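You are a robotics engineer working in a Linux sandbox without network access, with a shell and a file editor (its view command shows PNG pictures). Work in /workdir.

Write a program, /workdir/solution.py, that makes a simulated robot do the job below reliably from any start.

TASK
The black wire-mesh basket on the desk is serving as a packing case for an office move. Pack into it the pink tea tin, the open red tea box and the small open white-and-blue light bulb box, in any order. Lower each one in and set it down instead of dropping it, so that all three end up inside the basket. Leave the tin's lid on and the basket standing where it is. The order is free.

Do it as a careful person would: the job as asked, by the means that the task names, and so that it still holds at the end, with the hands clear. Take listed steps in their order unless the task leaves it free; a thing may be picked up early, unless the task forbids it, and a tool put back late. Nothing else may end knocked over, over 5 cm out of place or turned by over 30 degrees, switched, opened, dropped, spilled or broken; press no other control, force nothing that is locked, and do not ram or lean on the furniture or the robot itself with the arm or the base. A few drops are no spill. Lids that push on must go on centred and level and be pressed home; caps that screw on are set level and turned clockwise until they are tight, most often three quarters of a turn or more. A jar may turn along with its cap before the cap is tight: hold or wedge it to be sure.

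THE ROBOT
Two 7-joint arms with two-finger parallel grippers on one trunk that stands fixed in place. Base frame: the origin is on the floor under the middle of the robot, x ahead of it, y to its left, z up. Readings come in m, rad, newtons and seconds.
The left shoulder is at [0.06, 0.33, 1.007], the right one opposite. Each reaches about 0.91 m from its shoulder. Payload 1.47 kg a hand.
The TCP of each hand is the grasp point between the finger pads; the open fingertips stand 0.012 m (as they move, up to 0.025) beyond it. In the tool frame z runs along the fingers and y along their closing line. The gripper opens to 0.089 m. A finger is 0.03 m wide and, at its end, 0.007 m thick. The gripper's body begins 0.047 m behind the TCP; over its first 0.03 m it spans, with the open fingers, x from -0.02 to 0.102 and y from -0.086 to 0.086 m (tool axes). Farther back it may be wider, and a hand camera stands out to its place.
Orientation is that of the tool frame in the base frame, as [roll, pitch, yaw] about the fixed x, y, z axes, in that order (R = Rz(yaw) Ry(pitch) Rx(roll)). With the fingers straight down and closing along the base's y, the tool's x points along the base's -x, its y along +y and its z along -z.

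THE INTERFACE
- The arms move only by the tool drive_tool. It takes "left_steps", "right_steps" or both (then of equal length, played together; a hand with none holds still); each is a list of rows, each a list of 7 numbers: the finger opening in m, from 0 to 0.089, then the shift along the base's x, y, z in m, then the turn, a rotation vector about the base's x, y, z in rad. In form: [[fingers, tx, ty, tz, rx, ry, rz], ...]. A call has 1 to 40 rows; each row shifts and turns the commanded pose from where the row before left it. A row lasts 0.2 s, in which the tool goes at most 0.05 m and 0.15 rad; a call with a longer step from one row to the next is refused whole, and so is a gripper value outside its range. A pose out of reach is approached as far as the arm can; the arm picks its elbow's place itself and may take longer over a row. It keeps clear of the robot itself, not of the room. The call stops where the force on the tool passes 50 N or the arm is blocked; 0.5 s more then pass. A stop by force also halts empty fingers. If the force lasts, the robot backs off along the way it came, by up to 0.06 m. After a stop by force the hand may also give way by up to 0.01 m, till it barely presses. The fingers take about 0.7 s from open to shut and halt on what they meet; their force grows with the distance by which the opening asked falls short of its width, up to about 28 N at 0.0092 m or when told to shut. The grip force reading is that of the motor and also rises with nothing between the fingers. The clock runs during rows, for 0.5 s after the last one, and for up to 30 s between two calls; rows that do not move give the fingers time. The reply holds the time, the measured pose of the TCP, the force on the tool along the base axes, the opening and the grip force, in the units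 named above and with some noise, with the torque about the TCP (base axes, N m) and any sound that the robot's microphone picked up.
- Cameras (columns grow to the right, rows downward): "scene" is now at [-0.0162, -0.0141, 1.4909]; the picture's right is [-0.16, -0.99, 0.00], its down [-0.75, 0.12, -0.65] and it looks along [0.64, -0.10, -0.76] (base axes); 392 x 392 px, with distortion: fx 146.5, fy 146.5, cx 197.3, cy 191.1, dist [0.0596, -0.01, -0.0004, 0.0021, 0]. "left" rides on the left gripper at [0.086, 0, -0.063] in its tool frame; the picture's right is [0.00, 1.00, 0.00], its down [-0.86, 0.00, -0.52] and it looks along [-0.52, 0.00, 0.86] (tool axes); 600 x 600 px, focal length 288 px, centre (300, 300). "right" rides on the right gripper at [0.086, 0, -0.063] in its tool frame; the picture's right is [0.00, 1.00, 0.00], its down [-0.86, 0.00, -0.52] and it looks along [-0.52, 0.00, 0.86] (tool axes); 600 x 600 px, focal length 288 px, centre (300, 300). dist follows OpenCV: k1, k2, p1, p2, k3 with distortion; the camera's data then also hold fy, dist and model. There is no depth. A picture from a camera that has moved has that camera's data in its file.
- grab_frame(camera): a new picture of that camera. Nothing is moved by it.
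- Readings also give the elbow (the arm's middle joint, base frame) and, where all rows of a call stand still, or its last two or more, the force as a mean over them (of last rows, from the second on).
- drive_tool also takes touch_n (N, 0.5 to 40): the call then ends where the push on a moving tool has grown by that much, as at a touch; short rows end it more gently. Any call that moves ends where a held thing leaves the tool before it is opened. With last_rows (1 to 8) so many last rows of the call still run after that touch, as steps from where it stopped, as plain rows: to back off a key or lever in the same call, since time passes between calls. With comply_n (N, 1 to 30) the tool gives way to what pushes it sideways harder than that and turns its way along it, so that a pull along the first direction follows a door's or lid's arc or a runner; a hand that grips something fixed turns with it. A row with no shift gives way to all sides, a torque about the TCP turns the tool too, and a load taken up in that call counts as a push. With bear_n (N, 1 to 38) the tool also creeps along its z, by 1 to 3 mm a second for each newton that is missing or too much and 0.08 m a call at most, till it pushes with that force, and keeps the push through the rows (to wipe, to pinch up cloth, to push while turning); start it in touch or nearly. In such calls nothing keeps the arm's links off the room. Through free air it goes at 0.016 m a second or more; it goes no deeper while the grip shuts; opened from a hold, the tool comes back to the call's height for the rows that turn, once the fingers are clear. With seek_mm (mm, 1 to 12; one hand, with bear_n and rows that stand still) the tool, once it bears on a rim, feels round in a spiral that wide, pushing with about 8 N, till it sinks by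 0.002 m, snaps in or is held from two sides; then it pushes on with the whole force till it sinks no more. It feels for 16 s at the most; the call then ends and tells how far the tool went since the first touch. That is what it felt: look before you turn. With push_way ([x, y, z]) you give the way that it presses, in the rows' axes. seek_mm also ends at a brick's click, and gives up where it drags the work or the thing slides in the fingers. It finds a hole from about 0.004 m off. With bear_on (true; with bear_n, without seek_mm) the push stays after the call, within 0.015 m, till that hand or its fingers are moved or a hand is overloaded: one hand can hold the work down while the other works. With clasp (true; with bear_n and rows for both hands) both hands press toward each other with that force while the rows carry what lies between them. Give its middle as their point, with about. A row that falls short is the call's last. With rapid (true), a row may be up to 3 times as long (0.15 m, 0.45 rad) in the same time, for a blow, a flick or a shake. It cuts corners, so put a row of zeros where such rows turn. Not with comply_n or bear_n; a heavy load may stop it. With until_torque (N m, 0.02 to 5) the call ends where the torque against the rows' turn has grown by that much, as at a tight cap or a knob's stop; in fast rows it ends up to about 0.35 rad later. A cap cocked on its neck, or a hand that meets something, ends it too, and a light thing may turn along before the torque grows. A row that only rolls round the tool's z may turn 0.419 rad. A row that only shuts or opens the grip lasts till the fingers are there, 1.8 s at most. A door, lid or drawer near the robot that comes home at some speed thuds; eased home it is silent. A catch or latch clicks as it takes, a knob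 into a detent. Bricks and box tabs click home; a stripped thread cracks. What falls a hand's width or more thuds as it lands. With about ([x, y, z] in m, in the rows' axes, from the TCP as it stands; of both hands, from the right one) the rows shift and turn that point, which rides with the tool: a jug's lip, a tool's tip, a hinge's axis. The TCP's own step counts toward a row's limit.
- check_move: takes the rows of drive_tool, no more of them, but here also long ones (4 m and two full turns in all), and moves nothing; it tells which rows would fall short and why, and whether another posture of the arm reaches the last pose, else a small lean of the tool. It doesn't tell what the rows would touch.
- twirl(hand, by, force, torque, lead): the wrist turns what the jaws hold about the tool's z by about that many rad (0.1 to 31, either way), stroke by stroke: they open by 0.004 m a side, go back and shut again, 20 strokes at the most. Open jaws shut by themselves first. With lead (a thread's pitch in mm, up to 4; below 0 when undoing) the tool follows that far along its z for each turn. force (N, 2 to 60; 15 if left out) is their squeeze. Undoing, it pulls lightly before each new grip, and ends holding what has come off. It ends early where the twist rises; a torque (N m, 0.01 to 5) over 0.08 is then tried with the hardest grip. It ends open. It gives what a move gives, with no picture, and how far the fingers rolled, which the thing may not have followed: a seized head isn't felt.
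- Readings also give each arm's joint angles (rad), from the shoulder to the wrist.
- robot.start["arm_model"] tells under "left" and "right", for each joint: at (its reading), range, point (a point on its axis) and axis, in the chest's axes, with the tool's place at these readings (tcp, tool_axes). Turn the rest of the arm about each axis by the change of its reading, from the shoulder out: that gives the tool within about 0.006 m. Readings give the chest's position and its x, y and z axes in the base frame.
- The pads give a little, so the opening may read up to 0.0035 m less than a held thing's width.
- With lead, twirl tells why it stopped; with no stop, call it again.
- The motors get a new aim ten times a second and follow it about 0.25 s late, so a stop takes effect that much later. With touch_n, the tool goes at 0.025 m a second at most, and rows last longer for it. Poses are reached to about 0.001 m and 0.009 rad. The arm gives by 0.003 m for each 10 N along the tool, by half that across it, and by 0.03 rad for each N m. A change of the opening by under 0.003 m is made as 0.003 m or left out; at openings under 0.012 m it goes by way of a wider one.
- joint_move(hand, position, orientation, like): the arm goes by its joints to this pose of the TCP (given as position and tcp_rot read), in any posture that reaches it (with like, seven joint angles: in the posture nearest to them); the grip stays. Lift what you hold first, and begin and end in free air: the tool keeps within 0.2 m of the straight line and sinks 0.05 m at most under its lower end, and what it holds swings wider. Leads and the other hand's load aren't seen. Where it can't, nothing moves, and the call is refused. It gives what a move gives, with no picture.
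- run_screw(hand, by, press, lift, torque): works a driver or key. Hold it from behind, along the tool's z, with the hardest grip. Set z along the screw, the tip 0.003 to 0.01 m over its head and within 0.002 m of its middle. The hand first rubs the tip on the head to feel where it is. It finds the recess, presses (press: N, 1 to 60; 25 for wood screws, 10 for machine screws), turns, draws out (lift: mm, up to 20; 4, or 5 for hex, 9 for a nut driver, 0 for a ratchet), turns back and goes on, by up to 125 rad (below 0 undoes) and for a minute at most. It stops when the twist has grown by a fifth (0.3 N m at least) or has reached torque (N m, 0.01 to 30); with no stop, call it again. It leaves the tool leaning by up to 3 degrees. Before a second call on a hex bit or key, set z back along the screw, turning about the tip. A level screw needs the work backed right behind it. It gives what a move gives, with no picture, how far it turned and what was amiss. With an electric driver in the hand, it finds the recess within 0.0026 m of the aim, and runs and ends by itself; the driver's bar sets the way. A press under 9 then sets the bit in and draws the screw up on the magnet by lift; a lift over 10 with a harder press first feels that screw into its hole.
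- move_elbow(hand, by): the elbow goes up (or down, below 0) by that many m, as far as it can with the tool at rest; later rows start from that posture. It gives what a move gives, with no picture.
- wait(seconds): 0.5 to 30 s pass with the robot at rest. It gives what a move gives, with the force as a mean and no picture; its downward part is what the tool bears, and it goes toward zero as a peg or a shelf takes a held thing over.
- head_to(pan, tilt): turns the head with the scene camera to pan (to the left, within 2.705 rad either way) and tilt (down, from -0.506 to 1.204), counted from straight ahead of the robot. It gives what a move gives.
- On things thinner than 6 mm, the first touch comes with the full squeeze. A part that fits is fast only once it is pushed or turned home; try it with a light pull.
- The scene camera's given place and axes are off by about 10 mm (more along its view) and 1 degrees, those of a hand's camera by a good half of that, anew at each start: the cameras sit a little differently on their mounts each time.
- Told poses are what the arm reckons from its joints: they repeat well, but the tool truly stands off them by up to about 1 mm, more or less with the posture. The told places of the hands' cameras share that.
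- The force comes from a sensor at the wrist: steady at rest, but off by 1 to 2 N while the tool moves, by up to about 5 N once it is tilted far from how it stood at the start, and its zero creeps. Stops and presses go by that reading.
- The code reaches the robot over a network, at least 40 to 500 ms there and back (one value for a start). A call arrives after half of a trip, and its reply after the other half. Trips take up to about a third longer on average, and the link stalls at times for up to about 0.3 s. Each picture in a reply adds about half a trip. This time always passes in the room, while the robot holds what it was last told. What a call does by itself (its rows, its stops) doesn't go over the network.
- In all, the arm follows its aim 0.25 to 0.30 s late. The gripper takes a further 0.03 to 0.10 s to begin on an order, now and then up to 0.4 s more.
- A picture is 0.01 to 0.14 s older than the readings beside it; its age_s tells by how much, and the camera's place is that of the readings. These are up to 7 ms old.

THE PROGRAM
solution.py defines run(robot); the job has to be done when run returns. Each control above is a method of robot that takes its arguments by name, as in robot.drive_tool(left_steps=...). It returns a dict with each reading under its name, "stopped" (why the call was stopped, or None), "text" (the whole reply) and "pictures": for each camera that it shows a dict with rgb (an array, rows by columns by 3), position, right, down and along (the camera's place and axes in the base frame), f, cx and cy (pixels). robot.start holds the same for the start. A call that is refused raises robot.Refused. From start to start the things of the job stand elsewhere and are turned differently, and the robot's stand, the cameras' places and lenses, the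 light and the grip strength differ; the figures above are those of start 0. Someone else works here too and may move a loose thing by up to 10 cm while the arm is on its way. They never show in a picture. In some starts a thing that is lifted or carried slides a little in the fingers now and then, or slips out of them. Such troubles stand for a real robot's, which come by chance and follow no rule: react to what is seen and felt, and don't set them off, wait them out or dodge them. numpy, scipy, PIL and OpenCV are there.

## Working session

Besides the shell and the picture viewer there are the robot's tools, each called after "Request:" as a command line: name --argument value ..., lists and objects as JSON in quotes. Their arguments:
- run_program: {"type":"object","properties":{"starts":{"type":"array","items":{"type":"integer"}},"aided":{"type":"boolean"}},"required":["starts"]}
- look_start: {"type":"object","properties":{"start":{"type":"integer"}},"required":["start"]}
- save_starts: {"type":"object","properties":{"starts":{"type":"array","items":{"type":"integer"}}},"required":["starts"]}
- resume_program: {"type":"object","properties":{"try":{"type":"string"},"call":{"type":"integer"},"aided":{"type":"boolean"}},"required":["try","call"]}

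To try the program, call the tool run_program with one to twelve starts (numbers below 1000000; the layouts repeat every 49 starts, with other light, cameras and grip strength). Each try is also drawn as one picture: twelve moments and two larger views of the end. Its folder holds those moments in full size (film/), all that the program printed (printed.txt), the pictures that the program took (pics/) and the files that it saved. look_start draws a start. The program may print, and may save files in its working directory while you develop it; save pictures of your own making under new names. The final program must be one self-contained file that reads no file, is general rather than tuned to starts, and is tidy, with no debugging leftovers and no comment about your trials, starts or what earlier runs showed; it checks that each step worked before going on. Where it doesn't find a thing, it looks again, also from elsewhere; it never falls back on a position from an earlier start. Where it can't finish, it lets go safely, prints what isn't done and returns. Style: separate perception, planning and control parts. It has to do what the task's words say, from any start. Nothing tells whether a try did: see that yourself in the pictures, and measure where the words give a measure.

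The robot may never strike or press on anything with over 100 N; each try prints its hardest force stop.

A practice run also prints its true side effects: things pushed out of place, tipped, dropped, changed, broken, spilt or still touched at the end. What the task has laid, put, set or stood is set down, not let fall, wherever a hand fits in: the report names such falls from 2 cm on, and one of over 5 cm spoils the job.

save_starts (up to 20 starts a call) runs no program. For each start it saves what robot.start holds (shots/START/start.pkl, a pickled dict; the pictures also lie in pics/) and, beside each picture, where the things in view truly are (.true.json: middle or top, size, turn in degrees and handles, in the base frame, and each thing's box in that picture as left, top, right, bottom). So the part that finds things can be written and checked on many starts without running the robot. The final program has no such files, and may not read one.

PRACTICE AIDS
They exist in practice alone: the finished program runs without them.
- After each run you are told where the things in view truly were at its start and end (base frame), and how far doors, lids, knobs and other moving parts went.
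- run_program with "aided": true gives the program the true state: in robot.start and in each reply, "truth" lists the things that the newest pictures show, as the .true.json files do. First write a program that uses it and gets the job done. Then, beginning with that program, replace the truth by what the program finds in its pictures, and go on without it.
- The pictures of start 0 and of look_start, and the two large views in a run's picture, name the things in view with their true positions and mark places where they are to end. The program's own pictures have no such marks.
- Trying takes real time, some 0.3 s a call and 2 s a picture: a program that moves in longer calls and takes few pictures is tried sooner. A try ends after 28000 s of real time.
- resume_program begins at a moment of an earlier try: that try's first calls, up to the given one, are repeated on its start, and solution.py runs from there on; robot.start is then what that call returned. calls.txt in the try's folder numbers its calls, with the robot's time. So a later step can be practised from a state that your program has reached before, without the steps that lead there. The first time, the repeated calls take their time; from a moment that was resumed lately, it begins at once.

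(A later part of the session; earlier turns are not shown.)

```bash
cd /workdir && cat src/c_plan.py
```

```text
# =============================================================================
# Planning
#
# A hand's pose is (x, y, z, yaw, pitch): the TCP, the heading of the camera's
# side of the tool, and the swing of the fingers from plumb toward that heading.
# Where a pose is too far for the arm, the tool also leans outward as needed.
# =============================================================================

PACK, SHIFT, TURN, TIP = "pack", "shift", "turn", "tip"
CARRY_HEIGHT = BASKET_RIM + 0.15
USABLE_REACH, USABLE_TWIST, LEAST_WRIST_BEND = 0.632, 2.85, 0.25
GRIP_DEPTHS = (0.032, 0.024, 0.015)
STRAIGHT_RISE, SWERVE_RISE = 0.048, 0.08
SAFE_INLAND = 0.13
SIDE_ROOM = 0.007
AMPLE_ROOM, FAIR_ROOM, LEAST_ROOM = 0.020, 0.007, 0.001
BRINK_COST = {TIN: 30.0, BULB: 15.0, TEA: 8.0}
RELAY_COST, LID_LIFT_COST, GOOD_ENOUGH = 2.0, 10.0, 2.5
TIP_DEPTH, TIP_BEHIND, TIP_FOOT = 0.009, 0.012, 0.035
TIP_ANGLE, TIP_SWING, TIP_TWISTS = 1.535, 0.66, np.linspace(-np.pi / 4, np.pi / 4, 7)
FOREARM_BALLS = np.vstack([grid(np.linspace(0, 0.32, 17), (0.0,), (ARM_RADIUS,)),
                           grid(np.linspace(0, 0.14, 8), (0.07,), (0.036,)),
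                           grid((0.0,), (-0.025, 0.035), (0.038,))])
PALM_POINTS = np.vstack([grid((-0.02, 0.02), (-0.05, -0.025, 0, 0.025, 0.05), (-0.047,)),
                         grid((-0.04, 0.04), (-0.035, 0, 0.035), (-0.08,)),
                         grid((0.06, 0.08, 0.102), (-0.02, 0, 0.02), (-0.047,)),
                         grid((0.102,), (-0.02, 0.02), (-0.08,))])
FINGER_PROFILE = ((0.0, FINGERTIP), (0.007, FINGERTIP), (0.013, -0.015),
                  (0.022, -0.03), (0.0415, -0.047), (0.0415, -0.07))
SKIN = np.array([f for f in grid(np.linspace(-1, 1, 5), np.linspace(-1, 1, 5), (-1, 1))
                 if np.abs(f[:2]).max() == 1])


def bearing(side, xy):
    """Heading from a shoulder to points."""
    offset = np.asarray(xy)[..., :2] - SHOULDER[side][:2]
    return np.arctan2(offset[..., 1], offset[..., 0])


def span(side, xy):
    return np.linalg.norm(np.asarray(xy)[..., :2] - SHOULDER[side][:2], axis=-1)


def nearer_side(xy):
    return min(SIDES, key=lambda side: span(side, xy))


def upright_axes(yaw, pitch):
    """Tool axes (columns) without any lean."""
    angles = np.stack(np.broadcast_arrays(np.pi, -np.asarray(pitch), yaw), -1)
    return Rotation.from_euler("xyz", angles).as_matrix()


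def forearm_way(side, wrists, kink=FOREARM_KINK):
    """Direction of the forearm toward each place of the wrist, with the elbow up."""
    out = wrists - SHOULDER[side]
    length = np.linalg.norm(out, axis=1)
    bend = np.arccos(np.clip((FOREARM ** 2 + length ** 2 - UPPER_ARM ** 2) / (2 * FOREARM * length), -1, 1))
    slope = bend + kink - np.arcsin(out[:, 2] / length)
    return np.c_[unit(out[:, :2]) * np.cos(slope)[:, None], -np.sin(slope)]


def wrist_of(side, poses, axes):
    """The wrist lies behind the tool and a little aside, toward the elbow."""
    finger_way = axes[:, :, 2]
    wrists = flanges = poses[:, :3] - WRIST_BACK * finger_way
    for _ in range(3):
        way = forearm_way(side, wrists)
        wrists = flanges - WRIST_ASIDE * unit(way - finger_way * (way * finger_way).sum(1, keepdims=True))
    return wrists


def out_of_reach(side, poses, axes):
    return np.linalg.norm(wrist_of(side, poses, axes) - SHOULDER[side], axis=1) > USABLE_REACH


def comfortable(side, poses):
    """Whether the arm reaches poses without a lean, with its wrist bent downward and not wound up."""
    axes = upright_axes(poses[:, 3], poses[:, 4])
    way = forearm_way(side, wrist_of(side, poses, axes))
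    bend = (np.cross(way, axes[:, :, 2]) * unit(np.cross([0, 0, 1], way))).sum(1)
    twist = np.abs(poses[:, 3] - bearing(side, poses))
    return ~out_of_reach(side, poses, axes) & (bend > LEAST_WRIST_BEND) & (twist < USABLE_TWIST)


def tool_axes(side, poses):
    """Tool axes of poses, with the least outward lean that brings each within reach."""
    axes = upright_axes(poses[:, 3], poses[:, 4])
    far = np.flatnonzero(out_of_reach(side, poses, axes))
    if len(far):
        leans = np.linspace(0.01, 1.0, 100)
        hinges = np.c_[heading(bearing(side, poses[far]) - np.pi / 2), np.zeros(len(far))]
        turns = Rotation.from_rotvec((hinges[:, None] * leans[:, None]).reshape(-1, 3)).as_matrix()
        leaning = turns @ np.repeat(axes[far], len(leans), 0)
        still_far = out_of_reach(side, np.repeat(poses[far], len(leans), 0), leaning).reshape(len(far), -1)
        still_far[:, -1] = False
        axes[far] = leaning.reshape(len(far), -1, 3, 3)[np.arange(len(far)), still_far.argmin(1)]
    return axes


def arm_balls(side, poses, axes):
    """Centres and radii of balls that fill the forearm, its outward bow, and the wrist."""
    wrists = wrist_of(side, poses, axes)
    back = -forearm_way(side, wrists, FOREARM_KINK - FOREARM_SAG)
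    outward = OUTWARD[side] * unit(np.cross(back, [0, 0, 1]))
    forearm = wrists[:, None] + FOREARM_BALLS[:, :1] * back[:, None] + FOREARM_BALLS[:, 1:2] * outward[:, None]
    neck = poses[:, None, :3] - np.linspace(0.10, WRIST_BACK, 6)[:, None] * axes[:, None, :, 2]
    return np.concatenate([forearm, neck], 1), np.r_[FOREARM_BALLS[:, 2], [ARM_RADIUS] * 6]


def hand_points(opening):
    """Points on the hand's surface, in the tool frame."""
    fingers = [(x, way * (opening / 2 + out), z)
               for x in (-0.015, 0.015) for way in (-1, 1) for out, z in FINGER_PROFILE]
    return np.vstack([fingers, PALM_POINTS])


def basket_distance(points, centre, inside):
    """Distance of points from the basket's wall, negative on its wrong side."""
    radial = np.linalg.norm(points[..., :2] - centre, axis=-1) - FOOT_RADIUS
    height = points[..., 2] - DESK
    flare, depth = RIM_RADIUS - FOOT_RADIUS, BASKET_RIM - DESK
    share = np.clip((radial * flare + height * depth) / (flare ** 2 + depth ** 2), 0, 1)
    distance = np.hypot(radial - share * flare, height - share * depth)
    wrong = (share < 1) & ((radial > share * flare) == inside)
    return np.where(wrong, -distance, distance) - 0.003


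@dataclass(frozen=True)
class Grip:
    """How a thing sits in a hand: its edges (along the hand's heading, across the jaws,
    upright), the hand's pitch, and the TCP's place ahead of its middle and under its top."""
    size: tuple
    pitch: float
    ahead: float
    depth: float

    @property
    def snug_opening(self):
        return min(FULL_OPENING, self.size[1] + 2 * SIDE_ROOM)

    @property
    def own_box(self):
        return Box(-self.ahead, 0.0, 0.0, self.size, self.depth - self.size[2])

    @property
    def fits_palm(self):
        return self.own_box.distance(PALM_POINTS @ upright_axes(0.0, self.pitch).T).min() > FAIR_ROOM

    @property
    def lowest_in_basket(self):
        """The least height of the TCP at which the wrist is still above the rim."""
        return BASKET_RIM + ARM_RADIUS + FAIR_ROOM - WRIST_BACK * np.cos(self.pitch)

    def poses(self, places, base):
        """Hand poses that have the thing resting at places (x, y, hand's yaw) on a level."""
        xy = places[:, :2] + self.ahead * heading(places[:, 2])
        z = np.full(len(places), base + self.size[2] - self.depth)
        return np.c_[xy, z, places[:, 2], np.full(len(places), self.pitch)]

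    def in_tool(self, fractions):
        """Points of the thing in the tool frame."""
        return self.own_box.points(fractions) @ upright_axes(0.0, self.pitch)

    def turned(self, swing=np.pi / 2):
        """The grip after a quarter turn that brings the gripped end up, with the hand swinging so far along."""
        way = -np.sign(self.ahead)
        long, _, high = self.size
        return Grip(self.size[::-1], self.pitch - way * swing,
                    way * (high / 2 - self.depth), long / 2 - abs(self.ahead))


@dataclass(frozen=True)
class Station:
    """A hand's pose at a thing or at a place for it. The way up from it begins straight
    and then swerves by so much in x and y."""
    side: str
    grip: Grip
    pose: np.ndarray
    opening: float
    swerve: np.ndarray
    cost: float = 0.0

    @property
    def box(self):
        x, y = self.pose[:2] - self.grip.ahead * heading(self.pose[3])
        return Box(x, y, self.pose[3], self.grip.size, self.pose[2] + self.grip.depth - self.grip.size[2])

    def risen(self, rise):
        aside = self.swerve * np.clip((rise - STRAIGHT_RISE) / SWERVE_RISE, 0, 1)
        return self.pose + np.r_[aside, rise, 0, 0]

    @property
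    def overhead(self):
        return self.risen(CARRY_HEIGHT - self.pose[2])

    @property
    def way_up(self):
        return [self.risen(STRAIGHT_RISE), self.risen(STRAIGHT_RISE + SWERVE_RISE), self.overhead]

    def following(self, old, new):
        """The same station for a thing that has turned out to stand a little differently."""
        turn = new.yaw - old.yaw
        xy = new.xy + self.grip.ahead * heading(self.pose[3] + turn)
        return replace(self, pose=np.r_[xy, self.pose[2], self.pose[3] + turn, self.pose[4]])

    def landed_at(self, pose):
        """The same station after a touch-down at a pose; a small rise means that the thing slid in the fingers."""
        rise = pose[2] - self.pose[2]
        slide = rise if -0.01 < rise < self.grip.depth + FINGERTIP else 0.0
        return replace(self, pose=pose, grip=replace(self.grip, depth=self.grip.depth - slide))

    def tipping(self, twist):
        """Poses that twist the gripped thing on the spot and roll it over the far edge of its foot, and the station
        at their end. The hand swings along until the thing is past its balance; from there it pivots in the fingers."""
        box, way = self.box, -np.sign(self.grip.ahead)
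        yaws = box.yaw + np.linspace(0, twist, 6)
        twisting = self.grip.poses(grid((box.x,), (box.y,), yaws), box.base)
        behind, above = TIP_FOOT + abs(self.grip.ahead), self.pose[2] - box.base
        tilts = np.linspace(0, TIP_ANGLE, 21)[1:]
        advance = behind * (1 - np.cos(tilts)) + above * np.sin(tilts)
        rise = behind * np.sin(tilts) - above * (1 - np.cos(tilts))
        rolling = twisting[-1] + np.c_[np.outer(way * advance, heading(yaws[-1])), rise,
                                       0 * tilts, -way * np.minimum(tilts, TIP_SWING)]
        grip = self.grip.turned(TIP_SWING)
        end = replace(self, grip=grip, pose=raised(rolling[-1], box.base + grip.size[2] - grip.depth))
        return np.vstack([twisting[1:]] * int(abs(twist) > 0.01) + [rolling]), end


@dataclass(frozen=True)
class Move:
    """One handling of a thing, with the rough cost of all that is then needed to get it into the basket."""
    kind: str
    grasp: Station
    cost: float
    twist: float = 0.0


def raised(pose, z):
    return np.r_[pose[:2], z, pose[3:]]


def by_cost(options):
    return sorted(options, key=lambda option: option.cost)


def cheapest(options):
    return min(filter(None, options), key=lambda option: option.cost, default=None)


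def cost_of(option):
    return option.cost if option else np.inf


def tightness(room):
    return 100 * max(AMPLE_ROOM - room, 0) + 200 * max(FAIR_ROOM - room, 0) if room > LEAST_ROOM else np.inf


class Planner:
    """Chooses moves, grips and places for a thing that keep hand, arm and load clear of all that the scene knows of."""

    def __init__(self, scene, name, budget=np.inf):
        self.scene, self.name, self.budget = scene, name, budget
        self.others = scene.others(name)
        self.packed = [box for box in self.others if scene.in_basket(box)]
        self.slots = {}

    def clearance(self, points, inside):
        """Distance of points from the basket's wall and the other things."""
        return np.min([basket_distance(points, self.scene.basket, inside)]
                      + [box.distance(points) for box in self.others], 0)

    def room(self, station, poses, laden=True):
        """Least free distance at each pose, and how deep the hand dips into the clutter."""
        box = station.box
        inside = self.scene.in_basket(box)
        axes = tool_axes(station.side, poses)
        hand, load = (poses[:, None, :3] + np.einsum("nij,kj->nki", axes, points)
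                      for points in (hand_points(station.opening), station.grip.in_tool(SKIN)))
        arm, radii = arm_balls(station.side, poses, axes)
        gaps = [self.clearance(hand, inside), self.clearance(arm, inside) - radii, hand[..., 2] - DESK + 0.008]
        if laden:
            brush = 0.0 if inside else 0.012
            gaps += [basket_distance(load, self.scene.basket, inside) + brush]
            gaps += [other.distance(load) + brush for other in self.others if other.top > box.base + 0.01]
        return np.concatenate(gaps, 1).min(1), 0.0 if inside else self.scene.clutter.dip(hand).max()

    def way_cost(self, station, lead_in=(), laden=True):
        """How risky and awkward a station is, with the poses that lead to it and its whole way up."""
        side, grip, pose = station.side, station.grip, station.pose
        way = [*lead_in, *map(station.risen, np.arange(0, CARRY_HEIGHT - pose[2], 0.02))]
        rooms, dip = self.room(station, np.array(way), laden)
        twist = abs(pose[3] - bearing(side, pose))
        return (tightness(rooms.min()) + 20 * dip + 1.5 * abs(grip.pitch) + 25 * (GRIP_DEPTHS[0] - grip.depth)
                + 0.5 * max(twist - 1.8, 0) + 5 * max(twist - 2.6, 0) + 5 * max(span(side, pose) - 0.6, 0)
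                + 4 * self.scene.mishaps_near(side, pose))

    def stations(self, side, grip, places, base, opening, swerves=((np.zeros(2), 0.0),), keep=4):
        """The best of the places (x, y, yaw) as stations, each with the best of the swerves."""
        ahead = bearing(side, places)
        poses = grip.poses(np.c_[places[:, :2], ahead + wrap(places[:, 2] - ahead)], base)
        poses = poses[comfortable(side, poses) & comfortable(side, poses + [0, 0, STRAIGHT_RISE, 0, 0])]
        if not len(poses):
            return []
        rooms, _ = self.room(Station(side, grip, poses[0], opening, swerves[0][0]), poses)
        found = []
        for pose in poses[[i for i in np.argsort(-rooms)[:keep] if rooms[i] > LEAST_ROOM]]:
            ways = [Station(side, grip, pose, opening, swerve, cost) for swerve, cost in swerves]
            found.append(cheapest(replace(way, cost=way.cost + self.way_cost(way)) for way in ways))
        return by_cost(station for station in found if station.cost < np.inf)

    def brink(self, xy):
        """By how much a spot is too near the desk's edge for a load to be held over it."""
        return max(SAFE_INLAND - self.scene.clutter.inland(xy), 0.0)

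    def swerves(self, box):
        """Ways to veer while lifting a thing, with their costs: off the basket's flaring wall, and in from the desk's edge."""
        away = box.xy - self.scene.basket
        clear = unit(away) * 0.04 * (FOOT_RADIUS < np.linalg.norm(away) < 0.24)
        inward = min(self.brink(box.xy + clear), 0.07)
        ways = [clear + (share * inward, 0.0) for share in ((1.0, 0.5, 0.0) if inward > 0.01 else (0.0,))]
        return [(way, BRINK_COST[self.name] * self.brink(box.xy + 0.7 * way)) for way in ways]

    def grasps(self, box, grips, skews=(0.0,)):
        """Stations for taking a thing with each of the grips (pitch, ahead, depth)."""
        swerves, found = self.swerves(box), []
        for quarter, (pitch, ahead, depth) in itertools.product((0, 1), grips):
            grip = Grip((box.size[quarter], box.size[1 - quarter], box.size[2]), pitch, ahead, depth)
            spare = FULL_OPENING - grip.size[1]
            if spare < 0.006 or abs(ahead) > grip.size[0] / 2 - 0.015 or not grip.fits_palm:
                continue
            for side, skew in itertools.product(SIDES, skews):
                if abs(skew) < 14 * spare:
                    places = np.array([(box.x, box.y, box.yaw + skew + (quarter + half) * np.pi / 2) for half in (0, 2)])
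                    opening = min(grip.snug_opening + 0.04 * abs(skew) + 0.02 * (len(skews) == 1), FULL_OPENING)
                    found += [replace(station, cost=station.cost + 3 * abs(skew) + 30 * abs(ahead))
                              for station in self.stations(side, grip, places, box.base, opening, swerves)]
        return by_cost(found)

    def plain_grasps(self, box):
        return self.grasps(box, grid(np.linspace(-0.5, 0.5, 5), (0.0,), GRIP_DEPTHS))

    def awkward_grasps(self, box):
        """Steep, off the middle or askew. The tin is only taken near its middle, clear of its lid."""
        offsets = (-0.015, 0.015) if self.name == TIN else (-0.035, -0.015, 0.015, 0.035)
        return self.grasps(box, grid(np.linspace(-0.75, 0.75, 7), offsets, GRIP_DEPTHS[2:]), (0.0, -0.2, 0.2, -0.36, 0.36))

    def turning_grasps(self, box):
        """Grasps slanting over one end of a thing, from which the hand can turn it to rest as it is to be packed."""
        reach = (max(box.size) if self.name == BULB else min(box.size[:2])) / 2 - GRIP_DEPTHS[1]
        grips = [(way * pitch, -way * reach, 0.02) for way in (-1, 1) for pitch in (0.65, 0.785, 0.92)]
        return [grasp for grasp in self.grasps(box, grips)
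                if self.rests_right(grasp.grip.size[::-1]) and grasp.grip.turned().fits_palm]

    def rests_right(self, size):
        """The bulb box is packed standing, the others lying."""
        return (size[2] == max(size)) == (self.name == BULB)

    def basket_spots(self):
        """The level to pack on, yaws, and (spot, cost) pairs: the middle of the floor, or of the highest packed thing."""
        if not self.packed:
            away = heading(bearing(nearer_side(self.scene.basket), self.scene.basket))
            spots = [(self.scene.basket + shift * away, 25 * shift) for shift in (0.0, 0.01, 0.02)]
            return BASKET_FLOOR, np.arange(12) * np.pi / 6, spots
        support = max(self.packed, key=lambda box: box.top)
        inward = unit(self.scene.basket - support.xy)
        spots = [(support.xy + shift * inward, 150 * shift) for shift in (0.0, 0.008, 0.016)]
        return support.top, support.yaw + np.arange(4) * np.pi / 2, spots

    def slot(self, side, grip):
        """The best station for setting the held thing down in the basket, or None."""
        if (side, grip) not in self.slots:
            level, yaws, spots = self.basket_spots()
            self.slots[side, grip] = cheapest(
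                replace(station, cost=station.cost + cost) for (x, y), cost in spots
                for station in self.stations(side, grip, grid((x,), (y,), yaws), level, grip.snug_opening))
        return self.slots[side, grip]

    def packing(self, grasps):
        """The best move with which one arm takes the thing and packs it, or None."""
        best = None
        for grasp in grasps[:24]:
            slot = grasp.cost < cost_of(best) and self.slot(grasp.side, grasp.grip)
            best = cheapest([best, slot and Move(PACK, grasp, grasp.cost + slot.cost)])
        return best

    def tipping_cost(self, grasp, twist):
        """How risky it is to lay the tin on its side from a grasp."""
        arc, end = grasp.tipping(twist)
        lying, clutter = end.box, self.scene.clutter
        lane = replace(lying, size=(lying.size[0], *SIZE[TIN][1:])).points(SKIN)
        inland, bare = clutter.inland(lying.middle), clutter.bare_round(lane).min()
        room = self.clearance(np.vstack([lane, replace(grasp.box, yaw=lying.yaw).points(SKIN)]), False).min()
        cost = tightness(room - 0.008) + tightness(bare) / 2 + 20 * self.brink(lying.xy) + 1.5 * abs(twist)
        if cost < np.inf and inland > 0.035 and end.grip.fits_palm and comfortable(grasp.side, arc).all():
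            return cost + self.way_cost(end, arc[::2], laden=False)
        return np.inf

    def tipping(self, box):
        """The best move that lays the standing tin on its side, or None."""
        grips = [(way * pitch, -way * TIP_BEHIND, TIP_DEPTH) for way in (-1, 1) for pitch in np.linspace(0, TIP_SWING, 4)]
        moves = by_cost(Move(TIP, grasp, grasp.cost + self.tipping_cost(grasp, twist), twist)
                        for grasp in self.grasps(box, grips) for twist in TIP_TWISTS)
        best, ends = None, []
        for move in moves:
            lying = move.grasp.tipping(move.twist)[1].box
            if move.cost < cost_of(best) and all(np.linalg.norm(lying.xy - xy) > 0.01 for xy in ends):
                ends.append(lying.xy)
                grasps = self.plain_grasps(lying)
                onward = min(cost_of(self.packing(grasps)), cost_of(cheapest(grasps)) + RELAY_COST + GOOD_ENOUGH / 2)
                best = cheapest([best, replace(move, cost=move.cost + onward)])
        return best if cost_of(best) < np.inf else None

    def prospect(self, box):
        """Roughly, the cost of getting the thing into the basket from a spot of the desk."""
        if self.rests_right(box.size):
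            return cost_of(self.packing(self.plain_grasps(box)))
        return cost_of(self.tipping(box) if self.name == TIN else cheapest(self.turning_grasps(box)))

    def desk_spots(self, side, packer, size, near):
        """Free spots of the desk that both arms reach, the handiest first."""
        spots = grid(np.arange(0.36, 0.72, 0.02), np.arange(-0.6, 0.61, 0.02))
        radius = np.hypot(*size[:2]) / 2
        spans = np.stack([span(side, spots), span(packer, spots)])
        from_basket = np.linalg.norm(spots - self.scene.basket, axis=1) - radius
        from_things = np.min([np.ones(len(spots))] + [
            box.distance(np.c_[spots, np.full(len(spots), box.middle[2])]) for box in self.others], 0) - radius
        inland = self.scene.clutter.inland(spots)
        free = ((spans.max(0) < 0.72) & (spans.min(0) > 0.33) & (from_basket > 0.14) & (from_things > 0.03)
                & (inland > 0.06) & (self.scene.clutter.bare_round(spots) > radius))
        cost = (np.maximum(spans.max(0) - 0.6, 0) + np.maximum(0.21 - from_basket, 0) + np.maximum(0.09 - from_things, 0)
                + 0.6 * np.maximum(0.11 - inland, 0) + 0.03 * np.linalg.norm(spots - near, axis=1))
        return best_apart(spots[free], -cost[free], 5, 0.035)

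    def staging(self, side, grip, near):
        """A station at which to leave the held thing on the desk, with the cost of all that follows; or None."""
        best = None
        for packer in sorted(SIDES, key=lambda arm: span(arm, self.scene.basket)):
            for spot in self.desk_spots(side, packer, grip.size, near):
                middle = (bearing(side, spot) + bearing(packer, spot)) / 2
                places = np.array([(*spot, middle + turn) for turn in np.linspace(-2.4, 2.4, 9)])
                for station in self.stations(side, grip, places, DESK, FULL_OPENING, keep=9)[:3]:
                    if station.cost < cost_of(best):
                        best = cheapest([best, replace(station, cost=station.cost + self.prospect(station.box))])
                if cost_of(best) < GOOD_ENOUGH + 1.5 * abs(grip.pitch):
                    return best
        return best if cost_of(best) < np.inf else None

    def destination(self, kind, grasp):
        """Where to set the thing down after taking it, or None."""
        if kind == PACK:
            return self.slot(grasp.side, grasp.grip)
        return self.staging(grasp.side, grasp.grip.turned() if kind == TURN else grasp.grip, grasp.pose[:2])

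    def relay(self, kind, grasps, best, penalty):
        """The better of a move and the best one that leaves the thing elsewhere on the desk."""
        for side in SIDES:
            for grasp in [grasp for grasp in grasps if grasp.side == side][:2]:
                station = grasp.cost + penalty < min(cost_of(best), self.budget) and self.destination(kind, grasp)
                if station:
                    best = cheapest([best, Move(kind, grasp, grasp.cost + penalty + station.cost)])
                    break
        return best

    def next_move(self, box):
        """The best next move for the thing, or None if there is none within the budget."""
        grasps = self.plain_grasps(box)
        if cost_of(cheapest(grasps)) > 1.5 or self.scene.mishaps:
            grasps = by_cost(grasps + self.awkward_grasps(box))
        if self.rests_right(box.size):
            direct, penalty = self.packing(grasps), RELAY_COST
        elif self.name == TIN:
            direct, penalty = self.tipping(box), LID_LIFT_COST
        else:
            direct, penalty = self.relay(TURN, self.turning_grasps(box), None, 0.0), 4 * RELAY_COST
        move = self.relay(SHIFT, grasps, direct, penalty)
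        return move if cost_of(move) < self.budget else None


def camera_pose(place, yaw, pitch):
    """The hand's pose that has its camera at a place."""
    return np.r_[place - upright_axes(yaw, pitch) @ CAMERA_ON_TOOL, yaw, pitch]


DESK_TOURS = (
    ((0.45, 0.40, 1.32, -1.2, 0.30), (0.52, 0.15, 1.32, -0.3, 0.55),
     (0.42, 0.33, 1.30, 0.0, 0.80), (0.52, 0.50, 1.28, 1.0, 0.35)),
    ((0.42, 0.05, 1.30, -0.6, 0.70), (0.64, 0.22, 1.28, -0.3, 0.60),
     (0.64, 0.46, 1.28, 0.3, 0.60), (0.42, 0.64, 1.28, 0.6, 0.65)))


def desk_tour(side, tour):
    """Poses from which a hand's camera sees its half of the desk; tours give the left camera's place, yaw and pitch."""
    outward = OUTWARD[side]
    return [camera_pose([x, y * outward, z], yaw * outward, pitch) for x, y, z, yaw, pitch in tour]


def tour_round(side, xy, spread):
    """Poses from which a hand's camera looks down on a spot from three sides."""
    poses = []
    for out, aside in ((-0.5, -1.0), (0.5, 0.0), (-0.5, 1.0)):
        radius = np.clip(span(side, xy) + out * spread, 0.38, 0.68)
        angle = np.clip(bearing(side, xy) + aside * spread / radius, -1.1, 1.1)
        poses.append(camera_pose(np.r_[SHOULDER[side][:2] + radius * heading(angle), 1.28], angle, 0.55))
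    return poses
```

```bash
cd /workdir && cat src/b1_view.py src/b2_fit.py
```

```text
# =============================================================================
# Perception
# =============================================================================

DESK_AREA = ((0.30, 1.15), (-1.0, 1.0))
FINGER_OUTLINE = ((0.0, 0.018), (0.008, 0.018), (0.015, -0.015), (0.038, -0.045), (0.0, -0.045))
PALM_ROW = 520
FAINT_EDGE = 0.06
WOOD_TONES = np.array([0.33, 0.48])


def plane_points(area, step, z=DESK):
    """A level lattice of points; rows run along x, columns along y."""
    x, y = np.meshgrid(np.arange(*area[0], step), np.arange(*area[1], step), indexing="ij")
    return np.stack([x, y, np.full_like(x, z)], -1)


def pick(image, pixels):
    """An image's values at pixel positions of any shape; zero outside it."""
    flat = pixels.reshape(-1, 2).astype(np.float32)
    padded = np.vstack([flat, np.zeros((1024 - len(flat) % 1024, 2), np.float32)]).reshape(-1, 1024, 2)
    values = cv2.remap(image, padded, None, cv2.INTER_LINEAR).reshape(-1, *image.shape[2:])
    return values[:len(flat)].reshape(pixels.shape[:-1] + image.shape[2:])


def ramp(values, low, high):
    return np.clip((values - low) / (high - low), 0, 1)


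def blur(image, sigma):
    return cv2.GaussianBlur(image, (0, 0), sigma)


class View:
    """A hand camera's picture, corrected for the camera's seat on its mount and for its colour cast."""

    def __init__(self, picture, gap=FULL_OPENING, load=None):
        self.rgb = picture["rgb"]
        self.focal = picture["f"]
        self.centre = np.array([picture["cx"], picture["cy"]]) - 0.5
        self.told_place = np.array(picture["position"], float)
        self.told_axes = np.stack([picture["right"], picture["down"], picture["along"]], 1)
        self.gap, self.load = gap, load
        self.cast = np.zeros(2)
        self.seat(np.zeros(6))

    def seat(self, mount):
        self.place = self.told_place + self.told_axes @ mount[:3]
        self.axes = self.told_axes @ Rotation.from_rotvec(mount[3:]).as_matrix()

    def project(self, points):
        local = (points - self.place) @ self.axes
        return self.centre + self.focal * local[..., :2] / np.maximum(local[..., 2:], 1e-3)

    def on_desk(self, pixels):
        rays = np.c_[(pixels - self.centre) / self.focal, np.ones(len(pixels))] @ self.axes.T
        return self.place + rays * (DESK - self.place[2]) / np.minimum(rays[:, 2:], -1e-3)

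    def from_tool(self, points):
        return self.told_place + (points - CAMERA_ON_TOOL) @ CAMERA_AXES @ self.told_axes.T

    def blank(self, mask, points, margin=3):
        """Clears, in a mask, the outline of a convex body."""
        outline = cv2.convexHull(self.project(points).clip(-3000, 3000).astype(np.int32))
        cv2.fillConvexPoly(mask, outline, 0)
        cv2.polylines(mask, [outline], True, 0, 2 * margin)

    def past_fingers(self, margin=3):
        """Mask of what neither the hand nor its load (corners in the tool frame) covers."""
        mask = np.ones(self.rgb.shape[:2], np.uint8)
        mask[PALM_ROW:] = 0
        for way in (-1, 1):
            finger = np.array([(x, way * (self.gap / 2 + out), z) for x in (-0.016, 0.016) for out, z in FINGER_OUTLINE])
            self.blank(mask, self.from_tool(finger), margin)
        if self.load is not None:
            self.blank(mask, self.from_tool(self.load), 4 * margin)
        return mask

    @property
    def tones(self):
        """Log brightness, red over green, and green over blue."""
        red, green, blue = cv2.split(np.log(blur(self.rgb.astype(np.float32), 0.8) + 6))
        return (red + green + blue) / 3, red - green - float(self.cast[0]), green - blue - float(self.cast[1])

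    @cached_property
    def colours(self):
        """How far (0 to 1) each pixel is anything but desk wood, the tin's pink, and the tea box's red."""
        _, warm, yellow = self.tones
        rosy = ramp(warm - 0.7 * yellow, 0.15, 0.30)
        wood = ramp(warm - 0.25 * yellow, 0.07, 0.16) * ramp(yellow, 0.05, 0.15) * (1 - rosy)
        red = ramp(warm, 0.75, 0.95)
        return cv2.merge([1 - wood, rosy * (1 - red) * (1 - ramp(yellow, 0.0, 0.12)), red])

    @cached_property
    def edges(self):
        """Strength (0 to 1) times the cosine and the sine of twice the direction across each edge."""
        tones = cv2.merge(self.tones) * np.float32([1.0, 2.0, 1.5])
        across, down = (cv2.Sobel(tones, -1, *way, scale=1 / 8) for way in ((1, 0), (0, 1)))
        xx, yy, xy = (across * across).sum(2), (down * down).sum(2), (across * down).sum(2)
        return cv2.merge([xx - yy, 2 * xy]) / (xx + yy + FAINT_EDGE ** 2)[..., None]


def desk_matches(first, second, reach):
    """Pairs of desk points at which two views show the same bit of texture."""
    step, half = 0.002, 9
    points = plane_points(DESK_AREA, step)
    textures, shared = [], np.ones(points.shape[:2], np.uint8)
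    for view in (first, second):
        pixels = view.project(points)
        shade = pick(np.log(view.rgb.mean(2, dtype=np.float32) + 8), pixels)
        textures.append(blur(shade, 0.8) - blur(shade, 5))
        shared &= pick(view.past_fingers(25), pixels)
    shared = cv2.erode(shared, np.ones((21, 21), np.uint8), borderValue=0)
    wide = half + reach
    shared[:wide], shared[-wide:], shared[:, :wide], shared[:, -wide:] = 0, 0, 0, 0
    corners = cv2.goodFeaturesToTrack(textures[0], 150, 0.002, 8, mask=shared, blockSize=9)
    pairs = []
    for col, row in [] if corners is None else corners[:, 0].astype(int):
        fit = cv2.matchTemplate(textures[1][row - wide:row + wide + 1, col - wide:col + wide + 1],
                                textures[0][row - half:row + half + 1, col - half:col + half + 1],
                                cv2.TM_CCOEFF_NORMED)
        i, j = np.unravel_index(fit.argmax(), fit.shape)
        if fit[i, j] > 0.75 and 0 < min(i, j) and max(i, j) < 2 * reach:
            shift = [i + vertex(fit[i - 1:i + 2, j]) - reach, j + vertex(fit[i, j - 1:j + 2]) - reach, 0]
            pairs.append((points[row, col], points[row, col] + step * np.array(shift)))
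    return np.array(pairs).reshape(-1, 2, 3)


def vertex(three):
    """Where the parabola through three evenly spaced values peaks, from the middle one."""
    return (three[0] - three[2]) / min(2 * (three[0] - 2 * three[1] + three[2]), -1e-9)


def colour_cast(views):
    """How much redder and yellower than usual a camera's views show the desk's wood."""
    points = plane_points(((0.45, 0.80), (-0.6, 0.6)), 0.005)
    samples = []
    for view in views:
        pixels = view.project(points)
        samples.append(pick(cv2.merge(view.tones[1:]), pixels)[pick(view.past_fingers(), pixels) > 0])
    return np.median(np.vstack(samples), 0) - WOOD_TONES


def calibrate(views):
    """A camera's seat on its mount (shift, turn): the one at which its views agree about the desk top."""
    mount = np.zeros(6)
    for reach, tolerances in ((25, (0.01, 0.003, 0.001)), (5, (0.0005,))):
        matches = []
        for first, second in itertools.combinations(views, 2):
            pairs = desk_matches(first, second, reach)
            matches.append((first, second, first.project(pairs[:, 0]), second.project(pairs[:, 1])))

        def misfit(trial, tolerance):
            for view in views:
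                view.seat(trial)
            errors = []
            for first, second, here, there in matches:
                spot = first.on_desk(here)
                error = (second.on_desk(there) - spot)[:, :2]
                across = unit(np.cross(second.place - first.place, spot - first.place)[:, :2])
                errors += [(error * across).sum(1), (error * across[:, ::-1] * [1, -1]).sum(1)]
            errors = np.concatenate(errors) / tolerance
            return np.r_[np.sign(errors) * np.sqrt(np.log1p(errors ** 2)), trial / 0.01]

        for tolerance in tolerances:
            mount = least_squares(misfit, mount, x_scale=0.01, args=(tolerance,), max_nfev=40).x
        for view in views:
            view.seat(mount)
    return mount


class Evidence:
    """What one view says about outlines near a point, leaving out what is known to stand in front."""

    def __init__(self, view, near, screens=(), basket=None):
        self.view = view
        self.scale = view.focal / np.linalg.norm(near - view.place)
        self.mask = view.past_fingers()
        for box in screens:
            if np.linalg.norm(box.middle - view.place) < np.linalg.norm(near - view.place):
                view.blank(self.mask, box.points(CORNERS), 1)
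        if basket is not None:
            rim = ring(basket, RIM_RADIUS, BASKET_RIM - 0.004, 48)
            for piece in np.stack([rim, np.roll(rim, 1, 0)], 1):
                depth = ((piece - view.place) @ view.axes[:, 2]).min()
                if depth > 0.03:
                    view.blank(self.mask, piece, int(0.007 * view.focal / depth))
        self.slack, self.smeared = None, None

    def field(self, slack):
        """Edges and the slope of 'not wood', smeared over so many metres."""
        if slack != self.slack:
            sigma = max(slack * self.scale, 0.7)
            solid = self.view.colours[..., 0]
            slope = [cv2.Sobel(solid, -1, *way, scale=2.5 * np.hypot(sigma, 1) / 8) for way in ((1, 0), (0, 1))]
            layers = np.dstack([self.view.edges * np.hypot(sigma / 1.5, 1), *slope])
            self.slack, self.smeared = slack, blur(layers.astype(np.float32) * self.mask[..., None], sigma)
        return self.smeared

    def along(self, pixels, normals, slack):
        """At points of a supposed outline: the edge along it, the step from thing to wood outward, the mask."""
        values = pick(self.field(slack), pixels)
        x, y = normals[..., 0], normals[..., 1]
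        return (values[..., 0] * (x * x - y * y) + values[..., 1] * 2 * x * y,
                -values[..., 2] * x - values[..., 3] * y, pick(self.mask, pixels))

    def colours_at(self, points):
        """Sums, over the last axis but one of the points, of the three colours and of what is visible."""
        pixels = self.view.project(points)
        visible = pick(self.mask, pixels)[..., None].astype(np.float32)
        return np.concatenate([pick(self.view.colours, pixels) * visible, visible], -1).sum(-2)


def ring(centre, radius, z, count):
    around = radius * heading(np.arange(count) * 2 * np.pi / count)
    xy = np.asarray(centre)[..., None, :] + around
    return np.concatenate([xy, np.full(xy.shape[:-1] + (1,), z)], -1)


def placed(points, places):
    """Points of a thing's own frame for each of its places (x, y, yaw)."""
    cos, sin = np.cos(places[:, 2:]), np.sin(places[:, 2:])
    x, y, z = points.T
    return np.stack([places[:, :1] + cos * x - sin * y, places[:, 1:2] + sin * x + cos * y, z + 0 * cos], -1)


EDGE_MIDDLES = np.array([f for f in grid(*[(-1, 0, 1)] * 3) if np.abs(f).sum() == 2])
EDGE_WAYS = 1 - np.abs(EDGE_MIDDLES)
CORE = grid((-0.7, 0, 0.7), (-0.7, 0, 0.7), (-0.6, 0.1, 0.8))
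# For each thing, standing and lying, as pictures show it: its own height; how far its top edges, its
# long corners and its bottom edges lie within its hull; how far its middle is sunk below the hull's.
OUTLINES = {(TIN, True): (0.1135, 0.0023, 0.0070, 0.0028, 0.0), (TIN, False): (0.116, 0.0040, 0.0070, 0.0040, 0.0025),
            (BULB, True): (0.120, 0.0035, 0.0013, 0.0012, 0.0), (BULB, False): (0.120, 0.0024, 0.0013, 0.0024, 0.0),
            (TEA, True): (0.080, 0.0045, 0.0020, 0.0010, 0.0), (TEA, False): (0.080, 0.0028, 0.0020, 0.0028, 0.0)}


class Outline:
    """The edges of a thing that rests on one of its faces."""

    def __init__(self, name, size, base):
        self.size, self.base = tuple(size), base
        own_up = np.array(size) == SIZE[name][2]
        height, top, corner, bottom, sunk = OUTLINES[name, bool(own_up[2])]
        self.half = np.where(own_up, height, size) / 2
        self.middle = np.array([0, 0, base + self.half[2] - sunk])
        end = EDGE_MIDDLES @ own_up
        insets = np.select([end > 0, end < 0], [top, bottom], corner)
        middles = self.middle + EDGE_MIDDLES * (self.half - insets[:, None] * ~own_up)
        self.ends = [middles + way * EDGE_WAYS * self.half for way in (-0.72, 0.72)]

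    def match(self, evidence, places, slack, count=6):
        """For each place: how well the picture shows this outline, and the share of it that is in sight."""
        view = evidence.view
        ends = [view.project(placed(end, places)) for end in self.ends]
        offset = view.place[:2] - places[:, :2]
        eye = np.c_[(offset * heading(places[:, 2])).sum(1), (offset * heading(places[:, 2] + np.pi / 2)).sum(1),
                    np.full(len(places), view.place[2] - self.middle[2])]
        faces = (eye[:, None] * EDGE_MIDDLES > self.half).sum(-1)
        run = ends[1] - ends[0]
        normals = unit(run[..., ::-1] * [1, -1])
        inside = view.project(placed(self.middle[None], places))
        normals *= np.sign(((ends[0] - inside) * normals).sum(-1, keepdims=True))
        pixels = ends[0][:, :, None] + run[:, :, None] * ((np.arange(count) + 0.5) / count)[:, None]
        edge, step, visible = (v.mean(2) for v in evidence.along(pixels, normals[:, :, None], slack))
        weights = np.linalg.norm(run, axis=-1) * (faces > 0)
        weights /= weights.sum(1, keepdims=True) + 1e-9
        return (weights * (edge + 0.7 * step * (faces == 1))).sum(1), (weights * visible).sum(1)

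    def support(self, evidences, places, slack, count=6):
        return sum(self.match(evidence, places, slack, count)[0] for evidence in evidences)

    def settle(self, evidences, place, strides=(0.004, 0.002, 0.001, 0.0004)):
        """The nearby place that the pictures support best."""
        steps = grid(*[np.arange(-2, 3)] * 3) * [1, 1, 1 / self.half[:2].max()]
        for stride in strides:
            trials = place + stride * steps
            place = trials[np.argmax(self.support(evidences, trials, max(stride, 0.001), 10))]
        return place

    def colours(self, evidences, places):
        """Shares of the silhouette that are not wood, pink and red, and the number of views of it."""
        core = placed(self.middle + CORE * self.half, places)
        sums = sum(evidence.colours_at(core) for evidence in evidences)
        return np.c_[sums[:, :3] / (sums[:, 3:] + 1), sums[:, 3] / len(CORE)]

    def quality(self, evidences, place):
        """Mean match over what is in sight, and how many whole views that amounts to."""
        match, sight = np.sum([self.match(evidence, place[None], 0.001, 16) for evidence in evidences], 0)[:, 0]
        return match / (sight + 0.1), sight

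    def box(self, place):
        return Box(*place, self.size, self.base)
```

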